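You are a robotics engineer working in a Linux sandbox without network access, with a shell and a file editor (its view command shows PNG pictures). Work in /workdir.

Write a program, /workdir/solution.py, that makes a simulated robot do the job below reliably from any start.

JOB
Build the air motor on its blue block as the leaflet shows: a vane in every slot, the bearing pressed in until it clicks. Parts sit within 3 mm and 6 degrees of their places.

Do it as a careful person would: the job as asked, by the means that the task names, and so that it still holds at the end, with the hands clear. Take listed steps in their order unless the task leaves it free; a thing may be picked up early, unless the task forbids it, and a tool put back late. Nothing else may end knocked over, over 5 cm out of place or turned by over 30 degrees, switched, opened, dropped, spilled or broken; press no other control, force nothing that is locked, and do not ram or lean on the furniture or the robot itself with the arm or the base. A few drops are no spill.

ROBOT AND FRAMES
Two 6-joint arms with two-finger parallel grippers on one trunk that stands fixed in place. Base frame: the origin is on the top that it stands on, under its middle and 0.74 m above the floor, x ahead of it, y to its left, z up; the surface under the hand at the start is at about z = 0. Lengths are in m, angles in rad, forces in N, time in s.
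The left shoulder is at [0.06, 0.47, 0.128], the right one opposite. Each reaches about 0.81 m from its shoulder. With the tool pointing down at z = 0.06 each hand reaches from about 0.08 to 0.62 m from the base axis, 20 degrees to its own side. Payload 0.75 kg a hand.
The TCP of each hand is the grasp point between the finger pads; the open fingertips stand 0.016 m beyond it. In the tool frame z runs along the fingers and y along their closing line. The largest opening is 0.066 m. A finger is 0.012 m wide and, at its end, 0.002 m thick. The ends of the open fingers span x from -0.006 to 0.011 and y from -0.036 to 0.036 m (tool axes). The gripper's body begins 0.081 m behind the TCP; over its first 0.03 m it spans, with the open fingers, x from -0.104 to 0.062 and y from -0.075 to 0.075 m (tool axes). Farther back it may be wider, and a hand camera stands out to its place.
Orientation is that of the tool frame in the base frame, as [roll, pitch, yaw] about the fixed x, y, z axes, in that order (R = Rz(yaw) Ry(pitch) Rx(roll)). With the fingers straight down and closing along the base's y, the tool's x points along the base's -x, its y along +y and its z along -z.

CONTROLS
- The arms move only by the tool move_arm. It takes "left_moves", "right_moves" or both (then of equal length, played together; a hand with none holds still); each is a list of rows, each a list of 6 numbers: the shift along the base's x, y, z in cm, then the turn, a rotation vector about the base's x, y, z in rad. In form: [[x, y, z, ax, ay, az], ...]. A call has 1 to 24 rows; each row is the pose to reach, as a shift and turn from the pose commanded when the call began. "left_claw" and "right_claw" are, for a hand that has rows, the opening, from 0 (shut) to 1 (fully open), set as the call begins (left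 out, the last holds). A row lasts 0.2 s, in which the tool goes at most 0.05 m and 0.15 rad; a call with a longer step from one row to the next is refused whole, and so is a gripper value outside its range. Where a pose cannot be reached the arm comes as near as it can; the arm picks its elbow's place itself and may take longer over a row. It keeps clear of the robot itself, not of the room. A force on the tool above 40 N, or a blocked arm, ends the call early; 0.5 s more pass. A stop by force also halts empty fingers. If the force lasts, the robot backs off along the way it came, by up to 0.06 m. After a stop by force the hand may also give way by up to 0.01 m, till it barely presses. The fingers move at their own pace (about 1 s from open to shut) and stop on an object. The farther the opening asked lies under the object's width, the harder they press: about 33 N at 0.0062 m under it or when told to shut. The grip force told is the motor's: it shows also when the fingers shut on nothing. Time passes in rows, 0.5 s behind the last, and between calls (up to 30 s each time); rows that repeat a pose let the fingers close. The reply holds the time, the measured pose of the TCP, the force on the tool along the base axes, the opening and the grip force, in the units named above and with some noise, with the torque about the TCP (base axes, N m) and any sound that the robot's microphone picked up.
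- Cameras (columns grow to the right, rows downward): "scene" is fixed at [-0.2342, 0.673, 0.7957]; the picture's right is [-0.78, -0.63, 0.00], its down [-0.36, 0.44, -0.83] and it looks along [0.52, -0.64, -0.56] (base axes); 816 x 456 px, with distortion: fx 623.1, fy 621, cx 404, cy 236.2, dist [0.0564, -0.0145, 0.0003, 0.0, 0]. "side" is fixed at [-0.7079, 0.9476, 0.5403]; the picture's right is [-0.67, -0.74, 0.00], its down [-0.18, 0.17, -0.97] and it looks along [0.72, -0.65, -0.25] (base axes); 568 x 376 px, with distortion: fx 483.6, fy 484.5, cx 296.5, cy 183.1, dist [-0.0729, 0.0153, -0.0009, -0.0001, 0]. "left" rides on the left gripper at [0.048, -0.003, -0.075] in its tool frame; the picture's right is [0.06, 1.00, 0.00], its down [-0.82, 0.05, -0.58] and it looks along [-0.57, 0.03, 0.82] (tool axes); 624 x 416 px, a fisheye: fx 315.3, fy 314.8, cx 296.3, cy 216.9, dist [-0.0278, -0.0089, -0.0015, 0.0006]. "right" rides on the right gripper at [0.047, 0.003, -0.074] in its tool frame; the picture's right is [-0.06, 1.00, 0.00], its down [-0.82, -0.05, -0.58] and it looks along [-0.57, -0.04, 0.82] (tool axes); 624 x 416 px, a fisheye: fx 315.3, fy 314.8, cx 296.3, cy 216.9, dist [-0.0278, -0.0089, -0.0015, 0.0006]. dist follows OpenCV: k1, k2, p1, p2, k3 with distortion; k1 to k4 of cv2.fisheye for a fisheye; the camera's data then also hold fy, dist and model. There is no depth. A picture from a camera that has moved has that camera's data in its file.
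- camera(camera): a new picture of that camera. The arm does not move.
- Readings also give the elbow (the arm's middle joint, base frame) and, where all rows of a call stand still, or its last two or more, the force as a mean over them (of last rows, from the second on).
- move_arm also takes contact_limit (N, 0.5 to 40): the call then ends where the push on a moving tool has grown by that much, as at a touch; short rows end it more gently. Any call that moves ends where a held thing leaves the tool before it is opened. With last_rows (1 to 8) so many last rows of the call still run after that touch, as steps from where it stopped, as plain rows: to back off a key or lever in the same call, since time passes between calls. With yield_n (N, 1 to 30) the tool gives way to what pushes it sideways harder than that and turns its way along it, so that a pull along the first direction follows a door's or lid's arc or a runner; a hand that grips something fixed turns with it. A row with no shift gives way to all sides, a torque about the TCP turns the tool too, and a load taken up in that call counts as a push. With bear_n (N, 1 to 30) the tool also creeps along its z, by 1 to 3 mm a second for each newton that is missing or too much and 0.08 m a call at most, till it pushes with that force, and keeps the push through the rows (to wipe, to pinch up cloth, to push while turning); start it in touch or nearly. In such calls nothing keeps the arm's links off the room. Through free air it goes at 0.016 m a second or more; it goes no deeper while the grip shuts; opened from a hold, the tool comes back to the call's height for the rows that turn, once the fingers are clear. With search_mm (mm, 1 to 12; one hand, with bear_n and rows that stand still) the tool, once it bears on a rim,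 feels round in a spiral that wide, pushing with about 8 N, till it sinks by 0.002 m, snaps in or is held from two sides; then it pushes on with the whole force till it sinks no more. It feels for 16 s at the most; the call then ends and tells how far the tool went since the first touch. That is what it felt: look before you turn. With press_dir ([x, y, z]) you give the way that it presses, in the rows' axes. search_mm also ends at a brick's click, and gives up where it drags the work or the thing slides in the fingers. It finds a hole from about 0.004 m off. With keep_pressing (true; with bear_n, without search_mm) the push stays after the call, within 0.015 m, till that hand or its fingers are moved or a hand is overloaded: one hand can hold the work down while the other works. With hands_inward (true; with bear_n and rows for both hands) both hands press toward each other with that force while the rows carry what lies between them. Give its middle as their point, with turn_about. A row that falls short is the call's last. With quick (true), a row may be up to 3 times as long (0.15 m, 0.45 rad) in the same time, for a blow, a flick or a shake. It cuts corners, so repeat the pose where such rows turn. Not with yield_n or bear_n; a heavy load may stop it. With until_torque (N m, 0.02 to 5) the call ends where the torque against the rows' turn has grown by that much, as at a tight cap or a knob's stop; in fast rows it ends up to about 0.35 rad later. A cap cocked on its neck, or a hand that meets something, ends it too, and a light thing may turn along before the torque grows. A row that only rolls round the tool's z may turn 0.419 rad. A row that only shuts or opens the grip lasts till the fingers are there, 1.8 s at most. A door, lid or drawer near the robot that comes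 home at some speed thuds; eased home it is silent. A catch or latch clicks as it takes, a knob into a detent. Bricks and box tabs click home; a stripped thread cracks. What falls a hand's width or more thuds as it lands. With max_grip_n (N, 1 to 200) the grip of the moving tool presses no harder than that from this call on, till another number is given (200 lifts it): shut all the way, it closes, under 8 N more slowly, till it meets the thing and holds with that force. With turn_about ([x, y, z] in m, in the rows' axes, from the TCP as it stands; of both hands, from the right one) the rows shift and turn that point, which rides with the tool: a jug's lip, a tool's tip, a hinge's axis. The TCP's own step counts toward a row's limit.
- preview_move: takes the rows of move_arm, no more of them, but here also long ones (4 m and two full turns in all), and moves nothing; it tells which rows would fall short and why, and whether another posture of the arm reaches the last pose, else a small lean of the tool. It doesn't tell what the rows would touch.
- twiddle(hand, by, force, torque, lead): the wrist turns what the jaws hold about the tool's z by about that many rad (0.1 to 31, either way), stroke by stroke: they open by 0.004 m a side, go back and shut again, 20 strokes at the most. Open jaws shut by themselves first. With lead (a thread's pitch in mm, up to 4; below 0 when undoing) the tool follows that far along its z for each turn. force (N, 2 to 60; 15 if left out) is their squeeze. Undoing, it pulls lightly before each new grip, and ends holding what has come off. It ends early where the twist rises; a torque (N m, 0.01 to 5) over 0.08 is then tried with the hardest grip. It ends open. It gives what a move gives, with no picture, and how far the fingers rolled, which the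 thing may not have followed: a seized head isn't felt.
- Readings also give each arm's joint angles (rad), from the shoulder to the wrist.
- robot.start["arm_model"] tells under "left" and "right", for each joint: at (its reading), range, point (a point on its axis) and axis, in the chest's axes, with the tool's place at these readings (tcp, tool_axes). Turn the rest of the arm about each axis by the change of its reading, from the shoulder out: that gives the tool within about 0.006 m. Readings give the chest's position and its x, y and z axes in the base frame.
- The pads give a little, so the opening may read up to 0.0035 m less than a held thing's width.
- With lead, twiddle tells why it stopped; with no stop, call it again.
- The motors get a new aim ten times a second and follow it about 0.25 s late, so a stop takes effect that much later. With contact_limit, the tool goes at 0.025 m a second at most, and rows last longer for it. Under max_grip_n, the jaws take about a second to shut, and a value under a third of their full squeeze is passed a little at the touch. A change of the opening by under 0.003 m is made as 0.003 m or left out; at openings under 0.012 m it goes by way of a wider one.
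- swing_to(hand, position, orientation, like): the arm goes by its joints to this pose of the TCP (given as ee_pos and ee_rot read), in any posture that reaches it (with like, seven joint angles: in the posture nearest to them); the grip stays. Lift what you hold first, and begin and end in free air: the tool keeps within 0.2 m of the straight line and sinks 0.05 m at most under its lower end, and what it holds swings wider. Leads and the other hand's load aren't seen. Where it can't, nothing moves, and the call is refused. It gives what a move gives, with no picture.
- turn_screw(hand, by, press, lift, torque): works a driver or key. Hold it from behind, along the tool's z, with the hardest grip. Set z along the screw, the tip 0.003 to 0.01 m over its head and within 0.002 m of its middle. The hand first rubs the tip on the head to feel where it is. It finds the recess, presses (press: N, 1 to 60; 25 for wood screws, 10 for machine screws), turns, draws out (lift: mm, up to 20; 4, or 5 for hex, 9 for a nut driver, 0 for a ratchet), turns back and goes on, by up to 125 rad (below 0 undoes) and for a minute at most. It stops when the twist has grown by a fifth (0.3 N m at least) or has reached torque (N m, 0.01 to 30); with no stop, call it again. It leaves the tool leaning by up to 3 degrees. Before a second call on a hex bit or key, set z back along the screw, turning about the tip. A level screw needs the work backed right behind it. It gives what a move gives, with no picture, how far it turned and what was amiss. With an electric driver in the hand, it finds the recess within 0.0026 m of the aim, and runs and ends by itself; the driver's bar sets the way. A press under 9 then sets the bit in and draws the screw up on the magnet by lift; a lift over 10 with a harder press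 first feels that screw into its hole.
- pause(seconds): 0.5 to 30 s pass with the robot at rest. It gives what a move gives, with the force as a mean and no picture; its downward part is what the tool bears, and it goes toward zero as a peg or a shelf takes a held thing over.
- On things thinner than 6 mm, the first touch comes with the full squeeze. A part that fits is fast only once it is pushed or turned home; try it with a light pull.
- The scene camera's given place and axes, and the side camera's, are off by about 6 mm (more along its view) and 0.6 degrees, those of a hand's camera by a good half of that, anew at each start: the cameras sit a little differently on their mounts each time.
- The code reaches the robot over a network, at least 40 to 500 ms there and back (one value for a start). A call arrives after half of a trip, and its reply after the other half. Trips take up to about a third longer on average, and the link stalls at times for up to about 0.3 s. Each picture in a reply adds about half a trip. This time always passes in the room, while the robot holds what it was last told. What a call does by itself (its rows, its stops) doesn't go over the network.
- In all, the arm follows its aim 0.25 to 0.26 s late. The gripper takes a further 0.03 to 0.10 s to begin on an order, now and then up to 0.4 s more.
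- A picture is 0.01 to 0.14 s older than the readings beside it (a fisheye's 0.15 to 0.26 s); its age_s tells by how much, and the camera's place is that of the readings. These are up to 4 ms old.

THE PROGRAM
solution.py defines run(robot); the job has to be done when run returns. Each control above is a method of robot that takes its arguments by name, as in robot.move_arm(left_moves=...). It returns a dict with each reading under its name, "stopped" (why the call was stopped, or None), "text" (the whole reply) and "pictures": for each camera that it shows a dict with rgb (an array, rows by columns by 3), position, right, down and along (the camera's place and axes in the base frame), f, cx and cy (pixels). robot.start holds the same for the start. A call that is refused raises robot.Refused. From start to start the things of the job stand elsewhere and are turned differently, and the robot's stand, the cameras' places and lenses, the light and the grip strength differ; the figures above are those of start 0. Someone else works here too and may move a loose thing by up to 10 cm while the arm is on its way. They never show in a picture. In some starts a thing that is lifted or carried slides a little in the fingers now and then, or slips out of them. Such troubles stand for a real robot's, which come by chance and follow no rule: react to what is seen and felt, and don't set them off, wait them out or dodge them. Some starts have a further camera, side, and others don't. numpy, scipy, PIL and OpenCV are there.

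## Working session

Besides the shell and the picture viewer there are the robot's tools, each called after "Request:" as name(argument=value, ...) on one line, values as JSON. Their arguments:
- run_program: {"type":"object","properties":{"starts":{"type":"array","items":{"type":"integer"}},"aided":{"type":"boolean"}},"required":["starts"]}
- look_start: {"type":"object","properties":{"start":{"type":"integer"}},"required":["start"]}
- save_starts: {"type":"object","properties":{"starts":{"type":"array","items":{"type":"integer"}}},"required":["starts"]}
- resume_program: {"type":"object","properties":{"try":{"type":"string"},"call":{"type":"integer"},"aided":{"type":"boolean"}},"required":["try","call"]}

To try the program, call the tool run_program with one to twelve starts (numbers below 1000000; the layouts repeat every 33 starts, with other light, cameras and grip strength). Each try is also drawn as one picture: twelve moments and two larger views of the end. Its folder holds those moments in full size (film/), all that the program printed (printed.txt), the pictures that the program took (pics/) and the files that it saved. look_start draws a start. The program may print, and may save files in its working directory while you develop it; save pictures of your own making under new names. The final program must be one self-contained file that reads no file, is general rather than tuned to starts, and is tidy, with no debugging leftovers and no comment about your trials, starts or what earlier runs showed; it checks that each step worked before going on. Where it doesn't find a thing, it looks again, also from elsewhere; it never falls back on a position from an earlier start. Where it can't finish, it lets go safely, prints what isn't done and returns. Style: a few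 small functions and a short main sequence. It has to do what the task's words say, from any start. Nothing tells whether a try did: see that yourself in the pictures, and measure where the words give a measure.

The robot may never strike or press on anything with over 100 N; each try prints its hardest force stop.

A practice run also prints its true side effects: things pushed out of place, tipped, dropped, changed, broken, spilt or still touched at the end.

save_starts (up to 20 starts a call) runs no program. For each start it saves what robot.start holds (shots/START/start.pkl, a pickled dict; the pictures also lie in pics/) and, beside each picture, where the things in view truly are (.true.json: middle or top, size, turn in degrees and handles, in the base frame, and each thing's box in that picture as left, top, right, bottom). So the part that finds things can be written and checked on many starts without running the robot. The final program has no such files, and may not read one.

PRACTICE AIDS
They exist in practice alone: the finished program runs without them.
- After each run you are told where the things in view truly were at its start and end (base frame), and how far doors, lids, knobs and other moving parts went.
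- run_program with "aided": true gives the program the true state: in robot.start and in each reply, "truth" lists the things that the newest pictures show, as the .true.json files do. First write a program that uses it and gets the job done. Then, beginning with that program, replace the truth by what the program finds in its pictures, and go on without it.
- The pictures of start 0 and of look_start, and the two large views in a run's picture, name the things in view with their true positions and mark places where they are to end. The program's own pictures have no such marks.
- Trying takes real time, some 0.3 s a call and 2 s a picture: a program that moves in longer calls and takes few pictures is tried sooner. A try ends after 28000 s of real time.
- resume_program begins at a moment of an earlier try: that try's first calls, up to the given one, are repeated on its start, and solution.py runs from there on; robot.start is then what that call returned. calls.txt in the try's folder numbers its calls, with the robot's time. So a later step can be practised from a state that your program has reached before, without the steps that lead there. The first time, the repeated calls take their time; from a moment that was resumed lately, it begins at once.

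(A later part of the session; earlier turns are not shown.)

```bash
cd /workdir; cat src/f_steps.py
```

```text
# ---------------------------------------------------------------- planning

ALL_ROUND = np.arange(24) * TURN / 24


def strain(arm, T, obstacles, openings=(0, OPEN)):
    """How awkward it is to work at a hand pose and above it; infinite without reach or room."""
    postures = np.array([arm.readings_for(up(height) @ T) for height in (0, 0.03, 0.06)])
    play = np.minimum(postures - LOWEST, HIGHEST - postures)
    if not np.all(play > 0.04):
        return np.inf
    room = arm.clearance(postures[0], obstacles, openings)
    return np.inf if room < 0.001 else np.mean(0.6 / play) + 0.002 / room + 0.05 * np.sum(postures[0, [3, 5]] ** 2)


def seat_strain(arm, part, seat, grip, obstacles):
    """The strain of setting a part on a seat; a seat off the motor's axis is best looked at from outside."""
    outward, T = (seat - arm.bench.block.pose)[:2, 3], seat @ grip
    return strain(arm, T, obstacles, (part.width, part.width + 0.012)) - 50 * outward @ T[:2, 0]


def ways(bench, part, seats, yaws=ALL_ROUND):
    """The ways (cost, arm, grip, seat's number) to move a part to one of the seats."""
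    obstacles = bench.obstacles(part)
    for lean in np.arange(0.15 if part.width < 0.005 else -0.3, 0.91, 0.15):
        for arm in bench.arms:
            for yaw in yaws:
                grip = up(part.hold + 0.003 * abs(lean)) @ pointing_down(yaw, lean) @ inverse(TIPS)
                cost = strain(arm, part.pose @ grip, obstacles, (part.width, part.opening)) + 3 * lean ** 2
                for k, seat in enumerate(seats if cost < np.inf else []):
                    yield cost + seat_strain(arm, part, seat, grip, obstacles), arm, grip, k


def plan(bench, part, seats, yaws=ALL_ROUND):
    """The arm and the grip with which a part is moved most easily."""
    cost, *way = min(ways(bench, part, seats, yaws), key=lambda way: way[0], default=[np.inf])
    if cost == np.inf:
        raise Trouble(f'the {part.name} is out of reach')
    print('plan', part.name, way[0].side, round(cost, 2), 'lean', round(np.pi - tilt_of(way[1]), 2), way[0].readings_for(part.pose @ way[1]), way[0].readings_for(seats[way[2]] @ way[1]))  #D
    return way[:2]


# ---------------------------------------------------------------- keeping things in sight

SLIDES = ((0, 0), (0.006, 0), (0.012, 0), (0, 0.15), (0, -0.15))


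def miss(now, wanted):
    """Sideways and upward distance, tilt and turn between two poses of a thing."""
    d = inverse(wanted) @ now
    return np.array([*d[:3, 3], tilt_of(d), yaw_of(d)])


def snapshot(*objects):
    return [(item, dict(vars(item))) for item in objects]


def recall(states):
    for item, state in states:
        vars(item).update(state)


def turn_anew(picture, part):
    if part.mark:
        part.at = turned_by_mark(picture, part)
        part.cov = part.cov + np.diag([0, 0, 0, 0, 0, 0.02 ** 2])


def follow_slide(arm, picture, things, margin):
    """Fits the things, also with the last one slid or swung in the fingers; that must fit better by the margin."""
    part, before = things[-1], snapshot(arm, picture, *things)
    if margin < 0.1:
        turn_anew(picture, part)
    arm.look(picture, things, NEAR)
    fits = [(part.share + margin, snapshot(arm, picture, *things))]
    for slide, swing in SLIDES:
        if max(fit[0] for fit in fits) < 0.9:
            recall(before)
            part.at = part.shifted([0, 0, 0, 0, swing, 0]) @ up(-slide)
            part.doubt(1)
            arm.look(picture, things, WIDE[1:])
            turn_anew(picture, part)
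            arm.look(picture, things, NEAR)
            fits.append((part.share, snapshot(arm, picture, *things)))
    if len(fits) > 1: print(' slides', part.name, [round(f[0], 2) for f in fits])  #D
    recall(max(fits, key=lambda fit: fit[0])[1])


def track(arm, things, margin=0.3):
    """Measures things that are about where they were; allows for more if they do not fit."""
    picture, part, seat = arm.picture(), things[-1], things[-1].at
    for thing in things:
        thing.doubt(0 if thing.held else 0.2)
    if part.held:
        if not arm.holds(part):
            raise Trouble(f'the {part.name} has slipped from the fingers')
        follow_slide(arm, picture, things, margin)
        if margin > 0.1 and np.any(np.abs(miss(part.at, seat)) > [0.0005, 0.0005, 0.0005, 0.02, 0.02]):
            raise Slid(f'the {part.name} slides in the fingers')
    else:
        arm.look(picture, things, NEAR)
    if not all(thing.found for thing in things):
        print(' wide', [(t.name, t.seen, t.fitting) for t in things])  #D
        for thing in things:
            thing.doubt(3 if thing.parent is None else 0 if thing.found else 1)
        if not arm.look(picture, things, WIDE[2:]):
            print('lost sight', [(t.name, t.seen, t.fitting) for t in things])  #D
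            raise Trouble('the ' + ' and the '.join(thing.name for thing in things if not thing.found) + ' cannot be seen')
    return picture


def step_aside(arm, T, thing):
    """Goes to the height and turn of the hand pose T, where the camera sees a thing's top past the fingers."""
    top, eye = apply(thing.pose, [0, 0, thing.height]), arm.eye_at(T, arm.errors)[:3, 3]
    rays = [T[:3, :3] @ [-0.21, side, 1] for side in (0.4, -0.4)]
    views = [pose(top - eye - ray * (top - eye)[2] / ray[2]) @ T for ray in rays]
    arm.travel(min(views, key=lambda view: strain(arm, view, arm.bench.obstacles())))


# ---------------------------------------------------------------- handling

PIN_HOME = pose((0, 0.0247, 0.0192))
NUDGES = np.array([(0, 0), (0, 0), (0.7, 0), (-0.7, 0), (0, 0.6), (0, -0.6), (1.4, 0), (-1.4, 0)])


def settle(arm, things, wanted, point, tolerance):
    """Looks and comes down anew till the hand is at wanted(); the tolerance holds for a frame that rides with it."""
    for k in range(9):
        track(arm, things)
        off = miss(arm.pose @ point(), wanted() @ point())
        print(' settle', things[-1].name, np.round(off * 1e3, 1), [(t.seen, t.fitting) for t in things])  #D
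        if np.all(np.abs(off) < np.array(tolerance) * MM * (1 + 0.1 * k)):
            return
        arm.learn(1 if k < 2 else 0.6)
        arm.approach(wanted())
    raise Trouble('the hand does not settle')


def reach_for(arm, part, grip):
    """Brings the open fingers down round a part."""
    things = arm.bench.stack if part in arm.bench.stack else [thing for thing in (part.parent, part) if thing]
    clear = part.height - apply(grip, TIPS[:3, 3])[2] + 0.01
    arm.grip(part.opening)
    arm.travel(up(clear + 0.012) @ part.pose @ grip)
    settle(arm, things, lambda: up(clear) @ part.pose @ grip, lambda: inverse(grip) @ up(part.hold), (1, 1, 3, 20, 20))
    for height in (0.006, 0):
        arm.learn(GENTLY)
        arm.straight(up(height) @ part.pose @ grip)
    track(arm, things)
    print(' round', miss(arm.pose @ inverse(grip) @ up(part.hold), part.pose @ up(part.hold)) * 1e3, [(t.seen, t.fitting) for t in things])  #D


def grasp(arm, part, grip):
    reach_for(arm, part, grip)
    arm.grip(0)
    print(' width', arm.opening, arm.reply[arm.side + '_grip_force'])  #D
    if not arm.holds(part):
        raise Trouble(f'the fingers missed the {part.name}')


def take_hold(bench, part, goal):
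    """Grips a part of the motor so that it can be moved to the goal; returns the arm and the grip."""
    arm, grip = plan(bench, part, [goal])
    grasp(arm, part, grip)
    return arm, inverse(part.pose) @ arm.pose


def pick(arm, part, grip):
    """Lifts a part out; the closing fingers draw it to their middle."""
    grasp(arm, part, grip)
    off = inverse(TIPS) @ inverse(arm.pose) @ part.pose @ grip @ TIPS
    seat = TIPS @ pose(off[:3, 3] * [1, 0, 1], turn_of(off) * [0, 1, part.name != 'vane']) @ inverse(grip @ TIPS)
    part.put(arm, seat, SLIDING * [0.5, 0.5, 0.2, 0.5, 0.3, 0.5])
    arm.rise(0.075 if part in arm.bench.stack else 0.04)
    arm.bench.stack = [thing for thing in arm.bench.stack if thing is not part]
    track(arm, [part], 0.08)
    print(' held', part.seen, part.fitting, miss(part.at, seat) * 1e3, held_truth(part))  #D


def peek(arm, part, height):
    """From beside the motor, measures how the part sits in the fingers and how the pin leans."""
    bench = arm.bench
    step_aside(arm, height @ inverse(part.at), bench.pin if part.mark else bench.stack[-1])
    if part.mark:
        bench.pin.cov = np.diag(STANDING ** 2 + 1e-12)
    part.doubt(0.2)
    before = part.at  #D
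    track(arm, bench.stack + [part], 0.08)
    print(' peek', part.name, part.seen, part.fitting, miss(part.at, before) * 1e3, held_truth(part), (bench.pin.seen, bench.pin.fitting, apply(bench.pin.at, [0, 0, .068]) * 1e3) if part.mark else '')  #D
    part.put(arm, part.at, np.zeros(6))


def lower(arm, part, place, stops):
    """Lowers the part from stop to stop, taking aim at each; tells whether it got to the last."""
    free = arm.push
    for height in stops:
        arm.learn(GENTLY)
        arm.straight(place(height) @ inverse(part.at), 0.002)
        track(arm, arm.bench.stack + [part])
        short = miss(part.pose, place(height))[2]
        print(' lower', part.name, round(height * 1e3, 1), np.round(miss(part.pose, place(height)) * 1e3, 1), np.round(arm.push - free, 1), [(t.seen, t.fitting) for t in arm.bench.stack + [part]], held_truth(part))  #D
        if arm.push - free > 6 and short > 0.001:
            break
    return height + short < max(stops[-1], -0.001) + 0.003


def insert(arm, part, parent, home, stops, tolerance):
    """Takes aim at the first stop and lowers the part through the others; draws back and aims anew where it sticks."""
    bench, stops = arm.bench, np.array(stops) * MM
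    stack_top = max(thing.pose[2, 3] + thing.height for thing in bench.stack)

    def place(height):
        shift = np.append(nudge @ arm.pose[:2, :2].T * MM, height)
        if part.mark:
            top = apply(bench.pin.at, [0, 0, bench.pin.height])
            share = np.clip((home[2, 3] + height - top[2] + 0.027) / 0.02, 0, 1)
            shift += share * bench.block.pose[:3, :3] @ ((top - PIN_HOME[:3, 3]) * [1, 1, 0])
        return pose(shift) @ parent.pose @ home

    for nudge in NUDGES:
        peek(arm, part, place(max(stops[0] + 0.02, stack_top + 0.02 - (parent.pose @ home)[2, 3])))
        arm.travel(place(stops[0] + 0.01) @ inverse(part.at))
        with suppress(Slid):
            settle(arm, bench.stack + [part], lambda: place(stops[0]) @ inverse(part.at), lambda: part.at, tolerance)
            if lower(arm, part, place, stops[1:]):
                return
        print(' AGAIN')  #D
        arm.rise(stops[0] + 0.015 - miss(part.pose, place(0))[2])
    raise Trouble(f'the {part.name} does not go in')


def push_home(arm, part, grip):
    """Pushes a tight part down to its pose in short steps, with the hand kept on its axis."""
    for _ in range(16):
        height = (arm.pose - part.pose @ grip)[2, 3]
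        print(' push', miss(arm.pose @ inverse(grip) @ up(part.hold), part.pose @ up(part.hold)) * 1e3, arm.reply[arm.side + '_ft_force'], in_motor()[0])  #D
        if height < 0.0002 or arm.push > 30:
            return
        arm.learn(0.8)
        arm.straight(up(max(height - 0.0025, -0.0012)) @ part.pose @ grip, 0.002)
        track(arm, [part.parent])


def let_go(arm, part):
    arm.grip(part.width + 0.012)
    arm.rise(0.045)
    arm.grip(OPEN)


def install(bench, part, parent, homes, stops, tolerance, yaws=ALL_ROUND):
    """Moves a part to the handiest of its homes on the parent; returns the arm and the grip that still hold it."""
    locate(bench, bench.block if part.held else part.base)
    seats = [up(max(stops[-1], 0) * MM) @ parent.pose @ home for home in homes]
    if not part.held:
        arm, grip = plan(bench, part, seats, yaws)
        pick(arm, part, grip)
    arm, obstacles = part.parent, bench.obstacles()
    home = homes[np.argmin([seat_strain(arm, part, seat, inverse(part.at), obstacles) for seat in seats])]
    insert(arm, part, parent, home, stops, tolerance)
    grip = inverse(part.at)
    part.put(parent, home, LYING * [0.6, 0.6, 5, 1, 1, 1])
    return arm, grip


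def confirm(arm, part, proud=0.002):
    """Lets go of a part and checks from two sides that it has stayed where it was set."""
    let_go(arm, part)
    home = part.at
    part.cov[2, 2] = 0.003 ** 2
    if part not in arm.bench.stack:
        arm.bench.stack.append(part)
    track(arm, arm.bench.stack)
    step_aside(arm, arm.pose, part)
    track(arm, arm.bench.stack)
    print(' placed', part.name, miss(part.at, home) * 1e3, [(t.seen, t.fitting) for t in arm.bench.stack], in_motor())  #D
    if np.any(np.abs(miss(part.at, home)) > [0.0025, 0.0025, proud, 0.09, 0.09]):
        raise Trouble(f'the {part.name} does not sit in its place')


def set_down(arm, part):
    """Puts a part on the freest spot of the table."""
    obstacles = arm.bench.obstacles()
    spots = [flat(x, y, yaw) for x in np.arange(0.12, 0.45, 0.04) for y in np.arange(-0.36, 0.37, 0.04) for yaw in ALL_ROUND[::4]]
    spot = min(spots, key=lambda at: strain(arm, at @ inverse(part.at), obstacles)
               + 0.5 / np.linalg.norm(obstacles[:, :2] - at[:2, 3], axis=1).min())
    arm.travel(up(0.02) @ spot @ inverse(part.at))
    arm.straight(up(-0.002) @ spot @ inverse(part.at), 0.002, contact_limit=5)
    part.put(None, spot, LYING)
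    let_go(arm, part)


# ---------------------------------------------------------------- the rotor's slots

SIXTH = TURN / 6
SLOTS = np.arange(6) * SIXTH


def turn_rotor(bench, angle):
    """Turns the rotor by its shaft through about the angle, to where the pin stands between two slots."""
    rotor = bench.rotor
    angle -= wrap(yaw_of(rotor.at) + angle, SIXTH)
    arm, grip = take_hold(bench, rotor, rotor.pose @ spin(angle))
    arm.learn(GENTLY)
    arm.follow([arm.readings_for(rotor.pose @ spin(turn) @ grip) for turn in np.linspace(0, angle, 9)])
    print(' turned', round(angle, 2), miss(arm.pose @ inverse(grip), rotor.pose @ spin(angle)) * 1e3, arm.reply[arm.side + '_ft_force'])  #D
    rotor.put(bench.block, rotor.at @ spin(angle), LYING * [0.6, 0.6, 5, 1, 1, 4])
    let_go(arm, rotor)
    track(arm, bench.stack)
    print(' rotor yaw', round(np.degrees(wrap(yaw_of(rotor.at), SIXTH)), 1), in_motor())  #D


def vane_ends(arm):
    """View by view, how far from the rotor's axis the brown of a vane reaches in each slot; zero if there is none."""
    rotor, radii = arm.bench.rotor, np.arange(0.014, 0.026, 0.0004)
    for yaw in (None, 0.9, -0.9):
        if yaw is None or look_at(arm, apply(rotor.pose, [0, 0, 0.056]), 0.09, yaw):
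            picture = track(arm, arm.bench.stack)
            lines = [apply(inverse(picture.eye) @ rotor.pose @ flat(0, 0, slot, 0.055), np.outer(radii, [1, 0, 0])) for slot in SLOTS]
            red, green, _ = np.moveaxis(picture.sample(picture.rgb, picture.pixels(np.array(lines))), -1, 0)
            print(' ends', np.max(radii * (red > 1.35 * green + 12), 1) * 1e3 - 5.5, in_motor()[-1])  #D
            yield np.max(radii * (red > 1.35 * green + 12), 1)


def bring_slot_round(bench, vane, homes):
    """Turns the rotor till one of the free homes is about as handy for the vane as any."""
    for _ in range(3):
        seats = [up(0.032) @ bench.rotor.pose @ home for home in VANE_HOMES]
        costs = np.full(len(seats), np.inf)
        for cost, _, _, k in ways(bench, vane, seats, (0, np.pi)):
            costs[k] = min(costs[k], cost)
        print(' slot costs', costs, homes)  #D
        if not costs[homes].min() > costs.min() + 2.5:
            return
        turn_rotor(bench, SIXTH * np.sign(min(wrap((np.argmin(costs) // 2 - np.array(homes) // 2) * SIXTH), key=abs)))


# ---------------------------------------------------------------- the steps of the leaflet

VANE_HOMES = [spin(slot) @ flat(0.0137, 0, half, 0.011) for slot in SLOTS for half in (0, np.pi)]


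def set_pin(bench):
    """The pin is a tight fit: where it has stuck part way, it is taken anew and pushed on."""
    pin, block = bench.pin, bench.block
    if pin.parent is block:
        arm, grip = take_hold(bench, pin, pin.pose)
    else:
        arm, grip = install(bench, pin, block, [PIN_HOME @ spin(yaw) for yaw in ALL_ROUND[::2]], (16, 8.5), (0.5, 0.5, 2, 20, 100))
    push_home(arm, pin.put(block, PIN_HOME @ spin(yaw_of(pin.at)), STANDING), grip)
    confirm(arm, pin, 0.0018)


def set_cylinder(bench):
    stops = (61, 53, 46, 37, 27, 17, 8, 2, -3)
    arm, _ = install(bench, bench.cylinder, bench.block, [up(0.031)], stops, (0.35, 0.35, 2, 15, 10))
    confirm(arm, bench.cylinder)


def set_rotor(bench):
    homes = [flat(0, 0, slot, 0.0203) for slot in SLOTS]
    stops = (60, 49, 41, 31, 21, 14, 8, 2, -3)
    arm, _ = install(bench, bench.rotor, bench.block, homes, stops, (1, 1, 3, 20, 20))
    confirm(arm, bench.rotor)


def set_vane(bench):
    vane = next(vane for vane in bench.vanes if vane.parent is not bench.rotor)
    taken = [other.at for other in bench.vanes if other.parent is bench.rotor]
    free = [k for k, home in enumerate(VANE_HOMES) if all(np.linalg.norm((at - home)[:2, 3]) > 0.008 for at in taken)]
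    if not vane.held:
        bring_slot_round(bench, vane, free)
    arm, _ = install(bench, vane, bench.rotor, [VANE_HOMES[k] for k in free], (49, 41, 32), (0.7, 0.45, 2, 20, 20), (0, np.pi))
    let_go(arm, vane)
    if not any(ends[round(bearing_of(vane.at[:3, 3]) / SIXTH)] for ends in vane_ends(arm)):
        vane.put(None, None, LYING)
        raise Trouble('a vane has missed its slot')


def tuck_vanes_in(bench):
    """Turns the rotor till the cylinder's wall has pushed back all vanes that stick out."""
    locate(bench, bench.block)
    way = 0
    for _ in range(8):
        ends, yaw = np.max(list(vane_ends(bench.nearest(bench.block.pose[:3, 3]))), 0), yaw_of(bench.rotor.at)
        if ends.min() == 0:
            raise Trouble('a slot is empty')
        if ends.max() < 0.0215 and abs(wrap(yaw, SIXTH)) < 0.06:
            return
        way = way or np.sign(wrap(np.pi / 2 - yaw - SLOTS[np.argmax(ends)]))
        turn_rotor(bench, way * SIXTH * (ends.max() >= 0.0215))
    raise Trouble('a vane sticks out')


def set_plate(bench):
    stops = (32, 23, 15, 9, 3, -3)
    arm, _ = install(bench, bench.plate, bench.block, [up(0.0753)], stops, (0.7, 0.7, 2, 15, 10))
    confirm(arm, bench.plate)


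def set_bearing(bench):
    homes = [flat(0, 0, yaw, 0.085) for yaw in ALL_ROUND[::2]]
    arm, _ = install(bench, bench.bearing, bench.block, homes, (22, 13, 7, 3), (0.6, 0.6, 2, 20, 100))
    confirm(arm, bench.bearing, 0.006)


def press_bearing(bench):
    """Presses the bearing down with the fingertips astride the shaft, harder each time, till it snaps in."""
    rotor = bench.rotor
    rotor.hold, rotor.opening = 0.081, 0.019
    locate(bench, bench.block)
    arm, grip = plan(bench, rotor, [rotor.pose])
    reach_for(arm, rotor, grip)
    for force in (6, 12, 18, 24, 30):
        arm.send([arm.command] * 10, bear_n=force, press_dir=[0, 0, -1])
        print(' press', force, miss(arm.pose @ inverse(grip), rotor.pose) * 1e3, arm.reply[arm.side + '_ft_force'], arm.reply.get('heard'))  #D
        if re.search('snap|click', str(arm.reply.get('heard'))):
            return let_go(arm, rotor)
    raise Trouble('the bearing does not click')


# ---------------------------------------------------------------- the job

STEPS = (overview, get_bearings, find_parts, set_pin, set_cylinder, set_rotor, *[set_vane] * 6, tuck_vanes_in,
         set_plate, set_bearing, press_bearing)


def back_off(bench):
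    """After a mishap, lifts the hands clear; what has slipped out is to be sought below the hand."""
    for part in bench.carried:
        if not part.parent.holds(part):
            part.put(None, flat(*part.pose[:2, 3], 0), LYING)
    for arm in bench.arms:
        if not bench.carried:
            arm.grip(arm.opening + 0.012)
        if arm.pose[2, 3] < 0.15:
            arm.rise(0.07)
        if not bench.carried:
            arm.grip(OPEN)


def attempt(bench, step):
    for tries_left in (3, 2, 1, 0):
        try:
            return step(bench)
        except Trouble as trouble:  #D
            print('TROUBLE', step.__name__, trouble); film(bench)  #D
            back_off(bench)  #D
            if not tries_left or DEV.get('fragile'): raise  #D
        except Trouble:
            back_off(bench)
            if not tries_left:
                raise


def run(robot):
    bench = Bench(robot)
    for done, step in enumerate(STEPS):
        try:
            attempt(bench, step)
        except Trouble as trouble:
            print(f'Stopped, as {trouble}. Not done:', ', '.join(step.__name__.replace('_', ' ') for step in STEPS[done:]))
            break
    for part in bench.carried:
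        set_down(part.parent, part)
    for arm in bench.arms:
        arm.park()
```

```bash
cd /workdir; cat src/a_geometry.py src/c_outlines.py
```

```text
"""Builds the air motor on its blue block: cylinder and pin, rotor, six vanes, front plate, bearing."""
import re
from contextlib import suppress

import cv2
import numpy as np
from scipy.linalg import block_diag
from scipy.spatial.transform import Rotation

MM = 1e-3
TURN = 2 * np.pi


class Trouble(Exception):
    """A step could not be finished."""


class Slid(Trouble):
    """The held part has moved far in the fingers."""


# ---------------------------------------------------------------- poses

def pose(shift=(0, 0, 0), turn=(0, 0, 0)):
    """Homogeneous matrix from a shift and a rotation vector."""
    T = np.eye(4)
    T[:3, :3] = cv2.Rodrigues(np.array(turn, float))[0]
    T[:3, 3] = shift
    return T


def flat(x, y, yaw, z=0.0):
    return pose((x, y, z), (0, 0, yaw))


def up(height):
    return pose((0, 0, height))


def spin(yaw):
    return pose(turn=(0, 0, yaw))


def inverse(T):
    U = np.eye(4)
    U[:3, :3] = T[:3, :3].T
    U[:3, 3] = -T[:3, 3] @ T[:3, :3]
    return U


def apply(T, points):
    return np.asarray(points, float) @ T[:3, :3].T + T[:3, 3]


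def turn_of(T):
    return Rotation.from_matrix(T[:3, :3]).as_rotvec()


def yaw_of(T):
    return np.arctan2(T[1, 0] - T[0, 1], T[0, 0] + T[1, 1])


def tilt_of(T):
    return np.arccos(np.clip(T[2, 2], -1, 1))


def bearing_of(vector):
    return np.arctan2(vector[1], vector[0])


def wrap(angle, period=TURN):
    return (angle + period / 2) % period - period / 2


def pointing_down(yaw, lean=0.0):
    """Tool orientation whose camera looks towards yaw; the fingers lean that way by lean."""
    return spin(yaw) @ pose(turn=(0, np.pi - lean, 0))


# ---------------------------------------------------------------- arm geometry

UPPER_ARM, FOREARM, HAND = np.array([0.06, 0, 0.3]), 0.3, 0.2
LOWEST = np.array([-3.0, -1.75, 0.25, -2.9, 0.2, -2.95])
HIGHEST = np.array([3.0, 1.19, 3.0, 2.9, 2.14, 2.95])


def tool_at(shoulder, q):
    """TCP pose for the six joint angles."""
    upper = pose(shoulder, (0, 0, q[0])) @ pose(turn=(0, q[1], 0))
    wrist = upper @ pose(UPPER_ARM, (0, q[2], 0)) @ pose((0, 0, FOREARM), (0, 0, q[3])) @ pose(turn=(0, q[4], 0))
    return wrist @ pose((0, 0, HAND), (0, 0, q[5]))


def joints_for(shoulder, T):
    """Joint angles (elbow up) for a TCP pose; NaN where it is out of reach."""
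    w = T[:3, 3] - HAND * T[:3, 2] - shoulder
    d, upper = np.linalg.norm(w), np.linalg.norm(UPPER_ARM)
    if not 0.02 < d < upper + FOREARM:
        return np.full(6, np.nan)
    waist, slope = bearing_of(w), np.arctan2(np.hypot(w[0], w[1]), w[2])
    lift = slope - np.arccos((upper ** 2 + d * d - FOREARM ** 2) / (2 * upper * d)) - np.arctan2(*UPPER_ARM[::2])
    fore = slope + np.arccos((FOREARM ** 2 + d * d - upper ** 2) / (2 * FOREARM * d))
    M = (spin(waist) @ pose(turn=(0, fore, 0))).T @ T
    return np.array([waist, lift, fore - lift, bearing_of(M[:, 2]), tilt_of(M), np.arctan2(M[2, 1], -M[2, 0])])


# ---------------------------------------------------------------- outlines (sizes in mm)

ANY, BRIGHT = np.zeros(3), np.ones(3) / 3
BLUE, RED, BRASS, BROWN = np.array([[-1, 0, 1], [1, -0.5, -0.5], [0.8, 0, -1], [1, -1.4, 0]])
STEEL = np.array([0, 0, 1.0])


def curve(points, tangents, colour):
    """Outline rows: point, tangent, and the colour that falls from the tangent's left to its right."""
    return np.hstack([points * MM, np.broadcast_to(tangents, points.shape), np.broadcast_to(colour, points.shape)])


def arc(middle, radius, colour, n, start=0.0, end=TURN):
    a = start + (end - start) * (np.arange(n) + 0.5) / n
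    out = np.stack([np.cos(a), np.sin(a), 0 * a], 1)
    return curve(np.array(middle) + radius * out, np.cross([0, 0, 1], out), colour)


def line(a, b, colour, n):
    a, b = np.array(a, float), np.array(b, float)
    return curve(a + (b - a) * (np.arange(n)[:, None] + 0.5) / n, (b - a) / np.linalg.norm(b - a), colour)


def oblong(x, y, z, colour, spacing):
    corners = np.array([(x, -y, z), (x, y, z), (-x, y, z), (-x, -y, z), (x, -y, z)])
    return np.vstack([line(a, b, colour, max(1, int(np.linalg.norm(b - a) / spacing)))
                      for a, b in zip(corners, corners[1:])])


def flanks(eye, radius, low, high, colour, n, foot=0):
    """The two lines where an eye sees the side of an upright round bar end, and foot points of its lower rim."""
    half = np.arccos(min(radius / (np.hypot(eye[0], eye[1]) + 1e-9), 1))
    ends = bearing_of(eye) + np.array([-half, half])
    (x0, x1), (y0, y1) = radius * np.cos(ends), radius * np.sin(ends)
    rows = np.vstack([line((x1, y1, low), (x1, y1, high), colour, n), line((x0, y0, high), (x0, y0, low), colour, n),
                      arc((0, 0, low), radius, colour, foot, *ends)])
    return rows if half > 0.3 else rows[:0]


def box_rim(eye, half, colour, spacing):
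    """The rim of a box that stands on the origin, as an eye sees it."""
    half, middle = np.array(half), np.array([0, 0, half[2]])
    faces = np.vstack([np.eye(3), -np.eye(3)])
    facing = faces @ (eye - middle) > np.tile(half, 2)
    rows = []
    for front in faces[facing]:
        for back in faces[~facing]:
            along, centre = np.cross(front, back) * half, middle + (front + back) * half
            if along.any():
                rows.append(line(centre - along, centre + along, colour, max(int(2 * np.abs(along).max() / spacing), 6)))
    return np.vstack(rows)


def placed(T, outline):
    return np.hstack([apply(T, outline[:, :3]), outline[:, 3:6] @ T[:3, :3].T, outline[:, 6:]])


def block_outline(eye):
    return np.vstack([oblong(60, 55, 34, BLUE, 5), arc((0, 0, 31.55), 28.66, [1, 0, 0], 50),
                      arc((0, 0, 31.55), 6.3, -BRIGHT, 16), arc((0, 24.7, 31.55), 2.17, -BRIGHT, 10)])


def cylinder_outline(eye):
    return np.vstack([arc((0, 0, 45), 29, ANY, 50), arc((0, -2.95, 45), 23.5, ANY, 40),
                      arc((0, 24.7, 45), 2.22, -BRIGHT, 12), flanks(eye, 29, 0, 45, ANY, 8, 16)])


def rotor_face(rim):
    sector = np.vstack([line((8.7, 2.2, 56), (18.4, 2.2, 56), BRIGHT, 4), line((18.4, -2.2, 56), (8.7, -2.2, 56), BRIGHT, 4),
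                        arc((0, 0, 56), 19.35, rim, 5, 0.2, TURN / 6 - 0.2)])
    return np.vstack([placed(spin(k * TURN / 6), sector) for k in range(6)])


def rotor_outline(eye):
    return np.vstack([rotor_face(ANY), arc((0, 0, 83), 4.9, ANY, 14), flanks(eye, 6, 59, 80, ANY, 6),
                      flanks(eye, 19.6, 12.3, 55, ANY, 6, 20)])


def plate_outline(eye):
    return np.vstack([arc((0, 0, 12), 28.75, STEEL, 50), arc((0, 0, 12), 14.9, -BRIGHT, 30),
                      arc((0, 24.75, 12), 2.45, -BRIGHT, 12)])


def bearing_outline(eye):
    return np.vstack([arc((0, 0, 8), 11.5, RED, 36), arc((0, 0, 8), 8.23, -RED, 26), arc((0, 0, 8), 6.42, ANY, 16)])


def pin_outline(eye):
    near, far = bearing_of(eye), bearing_of(-eye)
    return np.vstack([arc((0, 0, 0.2), 1.6, ANY, 7, near - 1, near + 1), flanks(eye, 2, 1, 20, ANY, 7),
                      arc((0, 0, 68), 1.6, BRASS, 7, far - 1, far + 1), flanks(eye, 2, 21, 67, BRASS, 17)])


def vane_outline(eye):
    return box_rim(eye, (5.5, 1.5, 22), BROWN, 2.2)


def pin_stand_outline(eye):
    return np.vstack([oblong(65, 32, 19, -BLUE, 5), arc((-30, 0, 19), 6.4, -BRIGHT, 16)])


def vane_holder_outline(eye):
    return oblong(112, 23, 18, -BLUE, 5)


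def finger_edges(opening, sign):
    """Corners along one finger's silhouette in the hand camera, in the tool frame."""
    corners = np.array([(-31.9, 8.5, -69.4), (-16.64, 4.21, -27.05), (-1.36, -0.08, 15.27), (8.56, 0.33, 16.43),
                        (14.77, 15.39, -15.99), (21, 30.5, -48.4)])
    return (corners + [0, opening / MM / 2, 0]) * [1, sign, 1]


def fingers_outline(opening):
    return np.vstack([line(*finger_edges(opening, sign)[k:k + 2], sign * BRIGHT, n)
                      for sign in (1, -1) for k, n in ((1, 16), (2, 6), (3, 16))])


def leaflet_outline(eye):
    return np.vstack([line((-210, -96 + 153 * k, 262 * k), (210, -96 + 153 * k, 262 * k), ANY, 22) for k in np.linspace(0, 1, 16)])


# ---------------------------------------------------------------- the things

TIPS = pose((0.0036, 0, 0.012))
LYING = np.array([1, 1, 0.1, 1, 1, 20]) * MM
SLIDING = np.array([1.2, 0.3, 2.5, 15, 70, 25]) * MM
STANDING = np.array([0.4, 0.4, 0.3, 30, 30, 0]) * MM


class Thing:
    """Something seen by its outline. Its pose counts from its parent: the table (None), a hand or another thing.

    drums are its solid round parts (radius, low, high), and deck hides what sticks in it below that height.
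    pattern holds the level edges to search for, at the given turns and step. mark is a dark spot that tells how
    it is turned, among the multiples of the mark's last number. size is a part's width between the fingers,
    its height, the height at which it is held and the opening to take it with.
    """

    def __init__(self, name, outline, drums=(), deck=-np.inf, pattern=(), turns=(0,), step=0.002, mark=None, size=(0, 0, 0, 0)):
        self.name, self.outline, self.drums, self.deck = name, outline, drums, deck
        self.pattern, self.turns, self.step, self.mark = pattern, turns, step, mark
        self.width, self.height, self.hold, self.opening = np.array(size) * MM
        self.put(None, None, np.zeros(6))

    def put(self, parent, at, spread):
        self.parent, self.at, self.cov = parent, at, np.diag(np.square(spread) + 1e-12)
        self.seen, self.fitting, self.found = 0, 0, False
        return self

    def doubt(self, share):
        self.cov = self.cov + np.diag(np.square(share * (SLIDING if self.held else LYING)))

    def shifted(self, x):
        """Held things slide and turn about the fingertips, others about their own origin."""
        change = pose(x[:3], x[3:])
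        return TIPS @ change @ inverse(TIPS) @ self.at if self.held else self.at @ change

    @property
    def held(self):
        return isinstance(self.parent, Arm)

    @property
    def base(self):
        """The thing that stands on the table and carries this one."""
        return self.parent.base if isinstance(self.parent, Thing) else self

    @property
    def known(self):
        return self.base.at is not None

    @property
    def pose(self):
        return self.at if self.parent is None else self.parent.pose @ self.at

    @property
    def points(self):
        rims = [arc((0, 0, z), radius, ANY, 16) for radius, low, high in self.drums for z in (high, (low + high) / 2)]
        return apply(self.pose, np.vstack([self.outline(np.array([200, 100, 300])), *rims])[:, :3])

    @property
    def share(self):
        return self.fitting / (self.seen + 4)


class Bench:
    """The two arms and what is known of the things on the table."""

    def __init__(self, robot):
        self.robot, self.arms = robot, [Arm(robot, side, self) for side in ('right', 'left')]
        self.leaflet = Thing('leaflet', leaflet_outline, turns=np.arange(-2, -1.15, 0.02), step=0.005, pattern=[
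            line((-210, -96, 2), (210, -96, 2), STEEL, 30), line((210, 57, 262), (-210, 57, 262), STEEL, 30)])
        self.block = Thing('block', block_outline, deck=33, turns=np.arange(0, np.pi, 0.06), step=0.003,
                           pattern=[oblong(60, 55, 34, BLUE, 8), arc((0, 0, 32), 29, -BLUE, 30)],
                           mark=(0, 24.7, 31.5, np.pi / 2), size=(120, 34, 0, 0))
        self.holder = Thing('vane holder', vane_holder_outline, deck=19, turns=np.arange(0, np.pi, 0.04), step=0.003,
                            pattern=[oblong(112, 23, 18, -BLUE, 7)])
        self.stand = Thing('pin stand', pin_stand_outline, deck=20, turns=np.arange(0, np.pi, 0.06), step=0.003,
                           pattern=[oblong(65, 32, 19, -BLUE, 7)], mark=(-30, 0, 19, np.pi))
        self.cylinder = Thing('cylinder', cylinder_outline, [(29, 0, 45)], turns=np.arange(8) * TURN / 8, pattern=[
            arc((0, 0, 45), 29, -BRIGHT, 30), arc((0, 0, 0), 29, -BRIGHT, 30), arc((0, 0, 45), 29, BLUE, 24),
            arc((0, -3, 45), 23.5, -BLUE, 24)], mark=(0, 24.7, 45, 0.01), size=(58, 45, 30, 66))
        self.plate = Thing('front plate', plate_outline, [(28.7, 0, 12)], step=0.0015, pattern=[
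            arc((0, 0, 12), 29, BLUE, 40), arc((0, 0, 12), 29, BRIGHT, 30), arc((0, 0, 6), 6.5, -BRIGHT, 12)],
            mark=(0, 24.7, 12, 0.01), size=(57.5, 12, 6.5, 66))
        self.rotor = Thing('rotor', rotor_outline, [(19.3, 12, 56), (6, 0, 82)], turns=np.arange(8) * TURN / 48, step=0.0015,
                           pattern=[rotor_face(STEEL), arc((0, 0, 56), 19.5, BLUE, 24)], size=(12, 83, 70, 34))
        self.bearing = Thing('bearing', bearing_outline, [(13.8, 0, 8)], step=0.0012, size=(28, 8, 6, 46),
                             pattern=[arc((0, 0, 8), 11.8, RED, 30), arc((0, 0, 8), 7.8, -RED, 20)])
        self.loose = [self.block, self.holder, self.stand, self.cylinder, self.plate, self.rotor, self.bearing]
        self.pin = Thing('pin', pin_outline, [(2, 0, 68)], size=(4, 68, 27, 24))
        self.pin.put(self.stand, pose((0.038, 0, 0.005)), STANDING * 1.5)
        self.vanes = [Thing('vane', vane_outline, size=(3, 44, 36, 20)).put(
            self.holder, flat(0.036 * (k - 2.5), 0, np.pi / 2, 0.006), STANDING + 2 * LYING * [0.2, 0.2, 0, 0, 0, 1]) for k in range(6)]
        self.things, self.stack = [self.leaflet, *self.loose, self.pin, *self.vanes], [self.block]

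    @property
    def carried(self):
        return [thing for thing in self.things if thing.held]

    def nearest(self, point):
        """The arm that carries something, or else the one nearest to a point."""
        return min([part.parent for part in self.carried] or self.arms, key=lambda arm: np.linalg.norm(arm.shoulder - point))

    def obstacles(self, *but):
        """Points on the camera pole and on all known things that are not in a hand."""
        pole = [arc((0, 0, z), 46 if z < 60 else 22, ANY, 12)[:, :3] for z in range(20, 700, 20)]
        return np.vstack(pole + [thing.points for thing in self.things if thing.known and not thing.held and thing not in but])
```

```bash
cd /workdir; cat src/e_finding.py src/b_pictures.py; cat lg.sh from.sh build.sh
```

```text
# ---------------------------------------------------------------- finding things

TABLE = np.array([(-0.2, -0.62), (0.68, 0.4)])
OUTLOOKS = ((0.22, -0.46), (0.37, -0.47), (0.48, -0.33), (0.28, -0.3), (0.11, -0.31), (0.07, -0.18), (0.3, -0.14), (0.14, -0.08),
            (0.11, 0.31), (0.26, 0.29), (0.36, 0.18), (0.3, 0.05), (0.14, 0.17), (-0.06, 0.09))


def search(picture, thing, area, count=3):
    """The best places (score, pose) for a thing's pattern in an area of the table."""
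    pattern, step = np.vstack(thing.pattern), thing.step
    rim = int(np.linalg.norm(pattern[:, :2], axis=1).max() / step) + 2
    xs, ys = [np.arange(low - rim * step, high + rim * step, step) for low, high in np.transpose(area)]
    kinds, kind_of = np.unique(pattern[:, [2, 6, 7, 8]], axis=0, return_inverse=True)
    falls = []
    for z, *colour in kinds:
        uv = picture.pixels(apply(inverse(picture.eye), np.stack(np.meshgrid(xs, ys, z, indexing='ij'), -1)[:, :, 0]))
        plan = cv2.GaussianBlur(picture.sample(np.log(picture.rgb + 12) @ np.float32(colour), uv), (0, 0), 0.8)
        fall = -np.array(np.gradient(plan)) * cv2.erode(picture.sample(picture.mask, uv), np.ones((5, 5)))
        falls.append(fall / (np.hypot(*fall) + 0.025))
    best = np.full((len(xs) - 2 * rim, len(ys) - 2 * rim), -1.0)
    best_turn = np.zeros(best.shape)
    for turn in thing.turns:
        score = np.zeros(best.shape, np.float32)
        for (x, y, _, tx, ty, *_), kind in zip(placed(spin(turn), pattern).tolist(), kind_of.ravel()):
            i, j = rim + round(x / step), rim + round(y / step)
            fall = falls[kind][:, i:i + best.shape[0], j:j + best.shape[1]]
            score += ty * fall[0] - tx * fall[1]
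        best_turn[score > best] = turn
        best = np.maximum(best, score)
    places = []
    for _ in range(count):
        i, j = np.unravel_index(np.argmax(best), best.shape)
        places.append((best[i, j] / len(pattern), flat(xs[i + rim], ys[j + rim], best_turn[i, j])))
        cv2.circle(best, (int(j), int(i)), int(0.03 / step), -1, -1)
    return places


def around(point, reach):
    return np.clip(point[:2] + np.array([[-reach], [reach]]), *TABLE)


def turned_by_mark(picture, thing):
    """The thing's pose, turned so that its mark lies on the darkest spot."""
    turns = np.arange(0, TURN - 1e-6, thing.mark[3])
    spot = arc(thing.mark[:3], 1.2, ANY, 8)[:, :3]
    uv = picture.pixels(np.array([apply(inverse(picture.eye) @ thing.pose @ spin(turn), spot) for turn in turns]))
    light = picture.sample(picture.rgb, uv).mean((1, 2)) + 255 * (1 - picture.sample(picture.mask, uv).min(1))
    return thing.at @ spin(turns[np.argmin(light)])


def reachable(arm, T):
    q = arm.readings_for(T)
    return bool(np.all((q > LOWEST + 0.08) & (q < HIGHEST - 0.05)))


def look_at(arm, point, distance, yaw=0.0, lean=0.0):
    """Points the hand at a place from a distance, leaning outwards or standing off as far as it must."""
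    outward, obstacles = bearing_of(point - arm.shoulder), arm.bench.obstacles()
    for further in (0, 0.04, 0.09, 0.15):
        for more in np.arange(0, 1.05 - lean, 0.1):
            T = pose(point) @ spin(outward) @ pose(turn=(0, -more, 0)) @ pointing_down(yaw, lean) @ up(-distance - further)
            if reachable(arm, T) and reachable(arm, up(0.025) @ T) and T[2, 3] > 0.12 \
                    and arm.clearance(arm.readings_for(T), obstacles) > 0.035:
                arm.travel(T)
                return True
    return False


def spot(arm, thing, reach):
    """Seeks a loose thing in a new picture, within reach of where it was."""
    picture, before = arm.picture(), thing.at
    for score, at in search(picture, thing, around(before[:3, 3], reach)):
        at = at @ spin(np.pi * (abs(yaw_of(inverse(before) @ at)) > np.pi / 2))
        if arm.look(picture, [thing.put(None, at, LYING * [2, 2, 1, 1, 1, 3])], NEAR) and thing.mark:
            arm.look(picture, [thing.put(None, turned_by_mark(picture, thing), LYING)])
        print(' spot', thing.name, round(score, 2), thing.seen, thing.fitting, (thing.at - before)[:2, 3] * 1e3, off_truth(thing))  #D
        if thing.found and thing.share > 0.6 and score > 0.25:
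            return True
    thing.put(None, before, LYING)
    return False


def locate(bench, thing):
    """Finds a loose thing anew: from close by, from further off if it is not there, and at last on the whole table."""
    arm = bench.nearest(thing.pose[:3, 3])
    for distance, reach, yaw in ((0.1, 0.04, 0), (0.22, 0.13, 0), (0.2, 0.13, 1)):
        if look_at(arm, apply(thing.pose, [0, 0, 0.03]), distance, yaw) and spot(arm, thing, reach):
            if reach < 0.1 or look_at(arm, apply(thing.pose, [0, 0, 0.03]), 0.1) and spot(arm, thing, 0.02):
                return
    survey(bench, [thing])


def outlook(bench, point, yaw):
    arm = bench.nearest(point)
    return [(point, arm.picture())] if look_at(arm, point, 0.28, yaw, -0.15) else []


def seek(bench, thing, views):
    """Checks the likeliest places in the views from close by."""
    places, tried = [], []
    for point, picture in views:
        for other in bench.things:
            if other.known and other.parent is None:
                picture.blank(other.points)
        places += search(picture, thing, around(point, 0.27))
    print('seek', thing.name, [(int(s * 100), near_truth(thing, at)) for s, at in sorted(places, key=lambda place: -place[0])[:5]])  #D
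    for _, at in sorted(places, key=lambda place: -place[0]):
        if len(tried) < 4 and all(np.linalg.norm((at - other)[:2, 3]) > 0.02 for other in tried):
            tried.append(at)
            arm = bench.nearest(at[:3, 3])
            if look_at(arm, apply(at, [0, 0, 0.03]), 0.1) and spot(arm, thing.put(None, at, LYING), 0.025):
                return
    thing.put(None, None, LYING)


def survey(bench, things):
    """Looks over the whole table for the things, and once more with the hands turned."""
    for thing in things:
        thing.put(None, None, LYING)
    for yaw in (0, 0.9):
        views = [view for x, y in OUTLOOKS for view in outlook(bench, np.array([x, y, 0]), yaw)]
        checkpoint('views%d' % DEV['calls'], dict(bench=bench, views=small(views)))  #D
        for thing in things:
            if not thing.known:
                seek(bench, thing, views)
        if all(thing.known for thing in things):
            return
    raise Trouble('the ' + ' and the '.join(thing.name for thing in things if not thing.known) + ' cannot be found')


def calibrate(arm, block):
    """Learns the arm's joint offsets and its camera's seat from several views of the block and of the fingers."""
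    fingers = Thing('fingers', lambda eye: fingers_outline(arm.opening)).put(arm, np.eye(4), np.zeros(6))
    cov = np.diag(np.array([20, 4, 15, 30, 30, 60, 2, 8, 3, 3, 6, 6, 6, 6, 20, 20, 0.1, 1, 1, 100]) ** 2 * 1e-6)
    arm.errors, good = np.zeros(14), 0
    for distance, yaw, lean in ((0.17, 0, 0), (0.13, 0, 0.4), (0.12, 0.8, 0), (0.12, -0.8, 0), (0.1, 0.3, -0.2), (0.1, -0.3, 0.2)):
        if not look_at(arm, apply(block.pose, [0, 0, 0.034]), distance, yaw, lean):
            continue
        picture = arm.picture(False)
        if not good:
            block.at = search(picture, block, around(block.pose[:3, 3], 0.12))[0][1]
        x, after, counts = adjust(
            picture, [block, fingers],
            lambda x: arm.frames([block, fingers], arm.errors + x[:14], x[20:], np.append(x[14:20], np.zeros(6))),
            block_diag(cov, np.eye(6) * 0.0012 ** 2), WIDE)
        print('calibrate', counts, np.round((arm.errors + x[:14]) * 1e3).astype(int))  #D
        if counts[0][1] > max(60, 0.55 * counts[0][0]):
            arm.errors, block.at, cov, good = arm.errors + x[:14], block.shifted(x[14:20]), after[:20, :20], good + 1
            picture.eye = arm.eye_at(arm.hand_at(arm.joints + x[20:], arm.errors), arm.errors)
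            block.at = turned_by_mark(picture, block)
    return block.put(None, block.at, LYING).at if good > 3 else None


def agree(arms, places):
    """Turns each arm's zero about its shoulder so that both find the block at the same place."""
    swings = [[*np.cross([0, 0, 1], at[:3, 3] - arm.shoulder)[:2], 0.3] for arm, at in zip(arms, places)]
    apart = [*(places[1] - places[0])[:2, 3], 0.3 * wrap(yaw_of(inverse(places[0]) @ places[1]), np.pi), 0, 0]
    turns = np.linalg.lstsq(np.vstack([np.transpose(swings) * [1, -1], 0.1 * np.eye(2)]), apart, rcond=None)[0]
    for arm, turn in zip(arms, turns):
        arm.errors[0] += turn


def overview(bench):
    """Finds the leaflet and the block roughly with the scene camera, before and after the arms make way."""
    for _ in range(2):
        scene = Picture(bench.robot.camera(camera='scene')['pictures']['scene'])
        for thing in (bench.leaflet, bench.block):
            thing.put(None, search(scene, thing, TABLE)[0][1], LYING)
            print('overview', thing.name, off_truth(thing))  #D
        for arm in bench.arms:
            arm.park()


def get_bearings(bench):
    """Calibrates both arms on the block."""
    block, rough = bench.block, bench.block.pose
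    arms = sorted(bench.arms, key=lambda arm: -np.linalg.norm(arm.shoulder - rough[:3, 3]))
    places = [calibrate(arm, block) for arm in arms]
    if any(at is None for at in places):
        survey(bench, [block])
        raise Trouble('the block cannot be measured')
    agree(arms, places)
    block.mark = None
    locate(bench, block)
    bench.leaflet.at = pose(np.clip((block.pose - rough)[:3, 3], -0.03, 0.03)) @ bench.leaflet.at
    print('leaflet', off_truth(bench.leaflet))  #D


def find_parts(bench):
    survey(bench, [thing for thing in bench.loose if not thing.known])
# ---------------------------------------------------------------- pictures

class Picture:
    def __init__(self, data):
        self.rgb = np.asarray(data['rgb']).astype(np.float32)
        self.eye = pose(data['position'])
        self.eye[:3, :3] = Rotation.from_matrix(np.array([data[k] for k in ('right', 'down', 'along')]).T).as_matrix()
        self.focal = np.array([data['f'], data.get('fy', data['f'])])
        self.middle = np.array([data['cx'], data['cy']])
        self.dist = np.append(data.get('dist', []), np.zeros(5))
        self.fisheye = data.get('model') == 'fisheye'
        self.mask = np.zeros(self.rgb.shape[:2], np.float32)
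        self.mask[3:-3, 3:-3] = 1
        if self.fisheye:
            v, u = np.indices(self.mask.shape)
            self.mask[np.hypot(u - self.middle[0], v - self.middle[1]) > self.focal[0]] = 0

    def pixels(self, X):
        """Pixels of points given in the camera's frame."""
        k = self.dist
        if self.fisheye:
            r = np.hypot(X[..., 0], X[..., 1]) + 1e-12
            t = np.minimum(np.arctan2(r, X[..., 2]), 1.4)
            gain = t * np.polyval([k[3], k[2], k[1], k[0], 1], t * t) / r
            return X[..., :2] * gain[..., None] * self.focal + self.middle
        xy = np.clip(X[..., :2] / np.maximum(X[..., 2:], 1e-3), -1.2, 1.2)
        gain = np.polyval([k[4], k[1], k[0], 1], np.sum(xy * xy, -1))
        return xy * gain[..., None] * self.focal + self.middle

    def sample(self, image, uv):
        uv = uv.astype(np.float32)
        return cv2.remap(image, uv[..., 0], uv[..., 1], cv2.INTER_LINEAR, borderMode=cv2.BORDER_CONSTANT)

    def cover(self, X):
        """Masks the picture from a finger's outline down to the lower edge."""
        uv = self.pixels(X)
        polygon = np.vstack([uv, [uv[-1, 0], 999], [uv[0, 0], 999]]).round().astype(np.int32)
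        cv2.fillPoly(self.mask, [polygon], 0)
        cv2.polylines(self.mask, [polygon], False, 0, 5)

    def blank(self, points):
        """Masks the part of the picture that these points of the room span."""
        uv = self.pixels(apply(inverse(self.eye), points)).round().astype(np.int32)
        cv2.fillConvexPoly(self.mask, cv2.convexHull(uv), 0)

    def edges(self, outline, reach):
        """The strongest fitting edge within reach pixels across each point of an outline in the camera's frame."""
        uv = self.pixels(outline[:, :3])
        along = self.pixels(outline[:, :3] + 1e-4 * outline[:, 3:6]) - uv
        along /= np.linalg.norm(along, axis=-1, keepdims=True) + 1e-12
        normal = along[:, ::-1] * [-1, 1]
        steps = np.arange(-reach - 2.5, reach + 2.51, 0.5)
        grid = uv[:, None] + steps[:, None] * normal[:, None]
        profile = sum(self.sample(self.rgb, grid + k * along[:, None]) for k in (-1, 0, 1)) / 3
        kernel = np.arange(-2, 2.1, 0.5)
        kernel = -kernel * np.exp(-kernel ** 2)
        fall = np.lib.stride_tricks.sliding_window_view(profile, 9, axis=1) @ (2 * kernel / np.abs(kernel).sum())
        free = self.sample(self.mask, grid[:, 4:-4]) > 0.99
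        strength, steps = contrast(fall, outline[:, None, 6:]), steps[4:-4]
        a, b, c = strength[:, :-2], strength[:, 1:-1], strength[:, 2:]
        peaks = np.sqrt(np.maximum(b - 3, 0)) * (b >= a) * (b > c) * free[:, 1:-1]
        best = np.arange(len(uv)), np.argmax(peaks * np.exp(-0.5 * (steps[1:-1] / reach) ** 2), 1)
        a, b, c = a[best], b[best], c[best]
        offset = steps[best[1] + 1] + 0.25 * np.clip((a - c) / np.minimum(a - 2 * b + c, -1e-6), -1, 1)
        return uv + offset[:, None] * normal, normal, free[:, len(steps) // 2], peaks[best] > 0


def contrast(fall, colours):
    """How far a colour falls: along the given weights, or in any way where these are zero."""
    grey = fall.mean(-1)
    anyway = np.sqrt(grey ** 2 + 2 * np.sum((fall - grey[..., None]) ** 2, -1))
    return np.where(np.any(colours != 0, -1), np.sum(fall * colours, -1), anyway)


def hidden(points, eye, drum):
    """Which points an upright drum (radius, low, high in mm) hides from the eye."""
    radius, low, high = (np.array(drum) + [-0.4, 0.4, -0.4]) * MM
    ray = eye - points
    first, last = np.clip(np.sort((np.array([[low], [high]]) - points[:, 2]) / (ray[:, 2] + 1e-12), 0), 0, 1)
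    nearest = np.clip(-np.sum(points[:, :2] * ray[:, :2], 1) / (np.sum(ray[:, :2] ** 2, 1) + 1e-12), first, last)
    return (first < last) & (np.linalg.norm(points[:, :2] + nearest[:, None] * ray[:, :2], axis=1) < radius)


def visible_outlines(things, frames):
    """Each thing's outline in its own frame, without what the things hide of it."""
    outlines = []
    for thing, frame in zip(things, frames):
        outline = thing.outline(inverse(frame)[:3, 3] / MM)
        for other, back in zip(things, map(inverse, frames)):
            if other is not thing:
                outline = outline[apply(back @ frame, outline[:, :3])[:, 2] > other.deck * MM]
            for drum in other.drums:
                outline = outline[~hidden(apply(back @ frame, outline[:, :3]), back[:3, 3], drum)]
        outlines.append(outline)
    return outlines


def adjust(picture, things, frames, cov, reaches):
    """Fits x, with prior covariance cov, so that the things' outlines at frames(x) lie on the picture's edges.

    Each outline may also look a little thicker or thinner than it is.
    Returns x, its covariance, and for each thing how many outline points are in view and how many fit.
    """
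    n, count = len(cov), len(things)
    root, z = np.linalg.cholesky(cov) @ np.eye(n, n + count), np.zeros(n + count)
    for reach in reaches:
        outlines = visible_outlines(things, frames(root @ z))
        owner = np.repeat(np.arange(count), [len(outline) for outline in outlines])
        found, normal, seen, ok = picture.edges(np.vstack(list(map(placed, frames(root @ z), outlines))), reach)

        def misses(y):
            points = np.vstack([apply(T, outline[:, :3]) for T, outline in zip(frames(root @ y), outlines)])
            return np.sum((picture.pixels(points) - found) * normal, 1) + 0.25 * y[n + owner]

        before = misses(z)
        J = np.stack([(misses(z + d) - before) / 1e-3 for d in 1e-3 * np.eye(len(z))], 1)
        step = np.zeros(len(z))
        for scale in reach / np.array([2, 3, 4, 4]):
            weight = (seen & ok) / (1 + ((before + J @ step) / scale) ** 2) ** 2 / scale ** 2
            H = (J.T * weight) @ J + np.eye(len(z))
            step = -np.linalg.solve(H, (J.T * weight) @ before + z)
        z = z + step
    fits = seen & ok & (np.abs(misses(z)) < 1)
    counts = [(int(seen[owner == k].sum()), int(fits[owner == k].sum())) for k in range(count)]
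    return root @ z, root @ np.linalg.inv(H) @ root.T, counts


#!/bin/bash
# lg.sh RUN[_startN] [grep -v pattern] [width]: short log
f=$(ls -d /workdir/runs/$1* | tail -1)/log.txt
[ -d /workdir/runs/$1 ] && f=/workdir/runs/$1/log.txt
sed -E 's/(\[[0-9]+ c[0-9]+\])+(\[[0-9]+ c[0-9]+\])/\2/; s/ +/ /g; s/\[ /[/g; s/, /,/g; s/\. / /g; s/\.\]/]/g; s/ \]/]/g' $f | grep -Ev "${2:-^ down|^ width}" | cut -c1-${3:-190}
#!/bin/bash
# from.sh RUN STEP [UNTIL]: dev build that resumes from checkpoint sSTEP of RUN ('' 0 = from the beginning)
cd /workdir; echo "FROM, UNTIL = ('$1', $2), ${3:-99}" > dev_from.py; ./build.sh dev_hooks.py dev_from.py
if [ -n "$1" ]; then ls -d runs/$1*; grep -h "CHECKPOINT s$2 " runs/$1*/log.txt | sed 's/.*CHECK/CHECK/'; fi
#!/bin/bash
# build.sh [dev files...]: concatenates src/ (+ dev files) into solution.py; with no dev files, lines ending in #D are left out
cd /workdir
if [ $# -eq 0 ]; then cat src/*.py | grep -v '#D$' > solution.py; else cat src/*.py "$@" > solution.py; fi
python -c "import ast;ast.parse(open('solution.py').read())"
```

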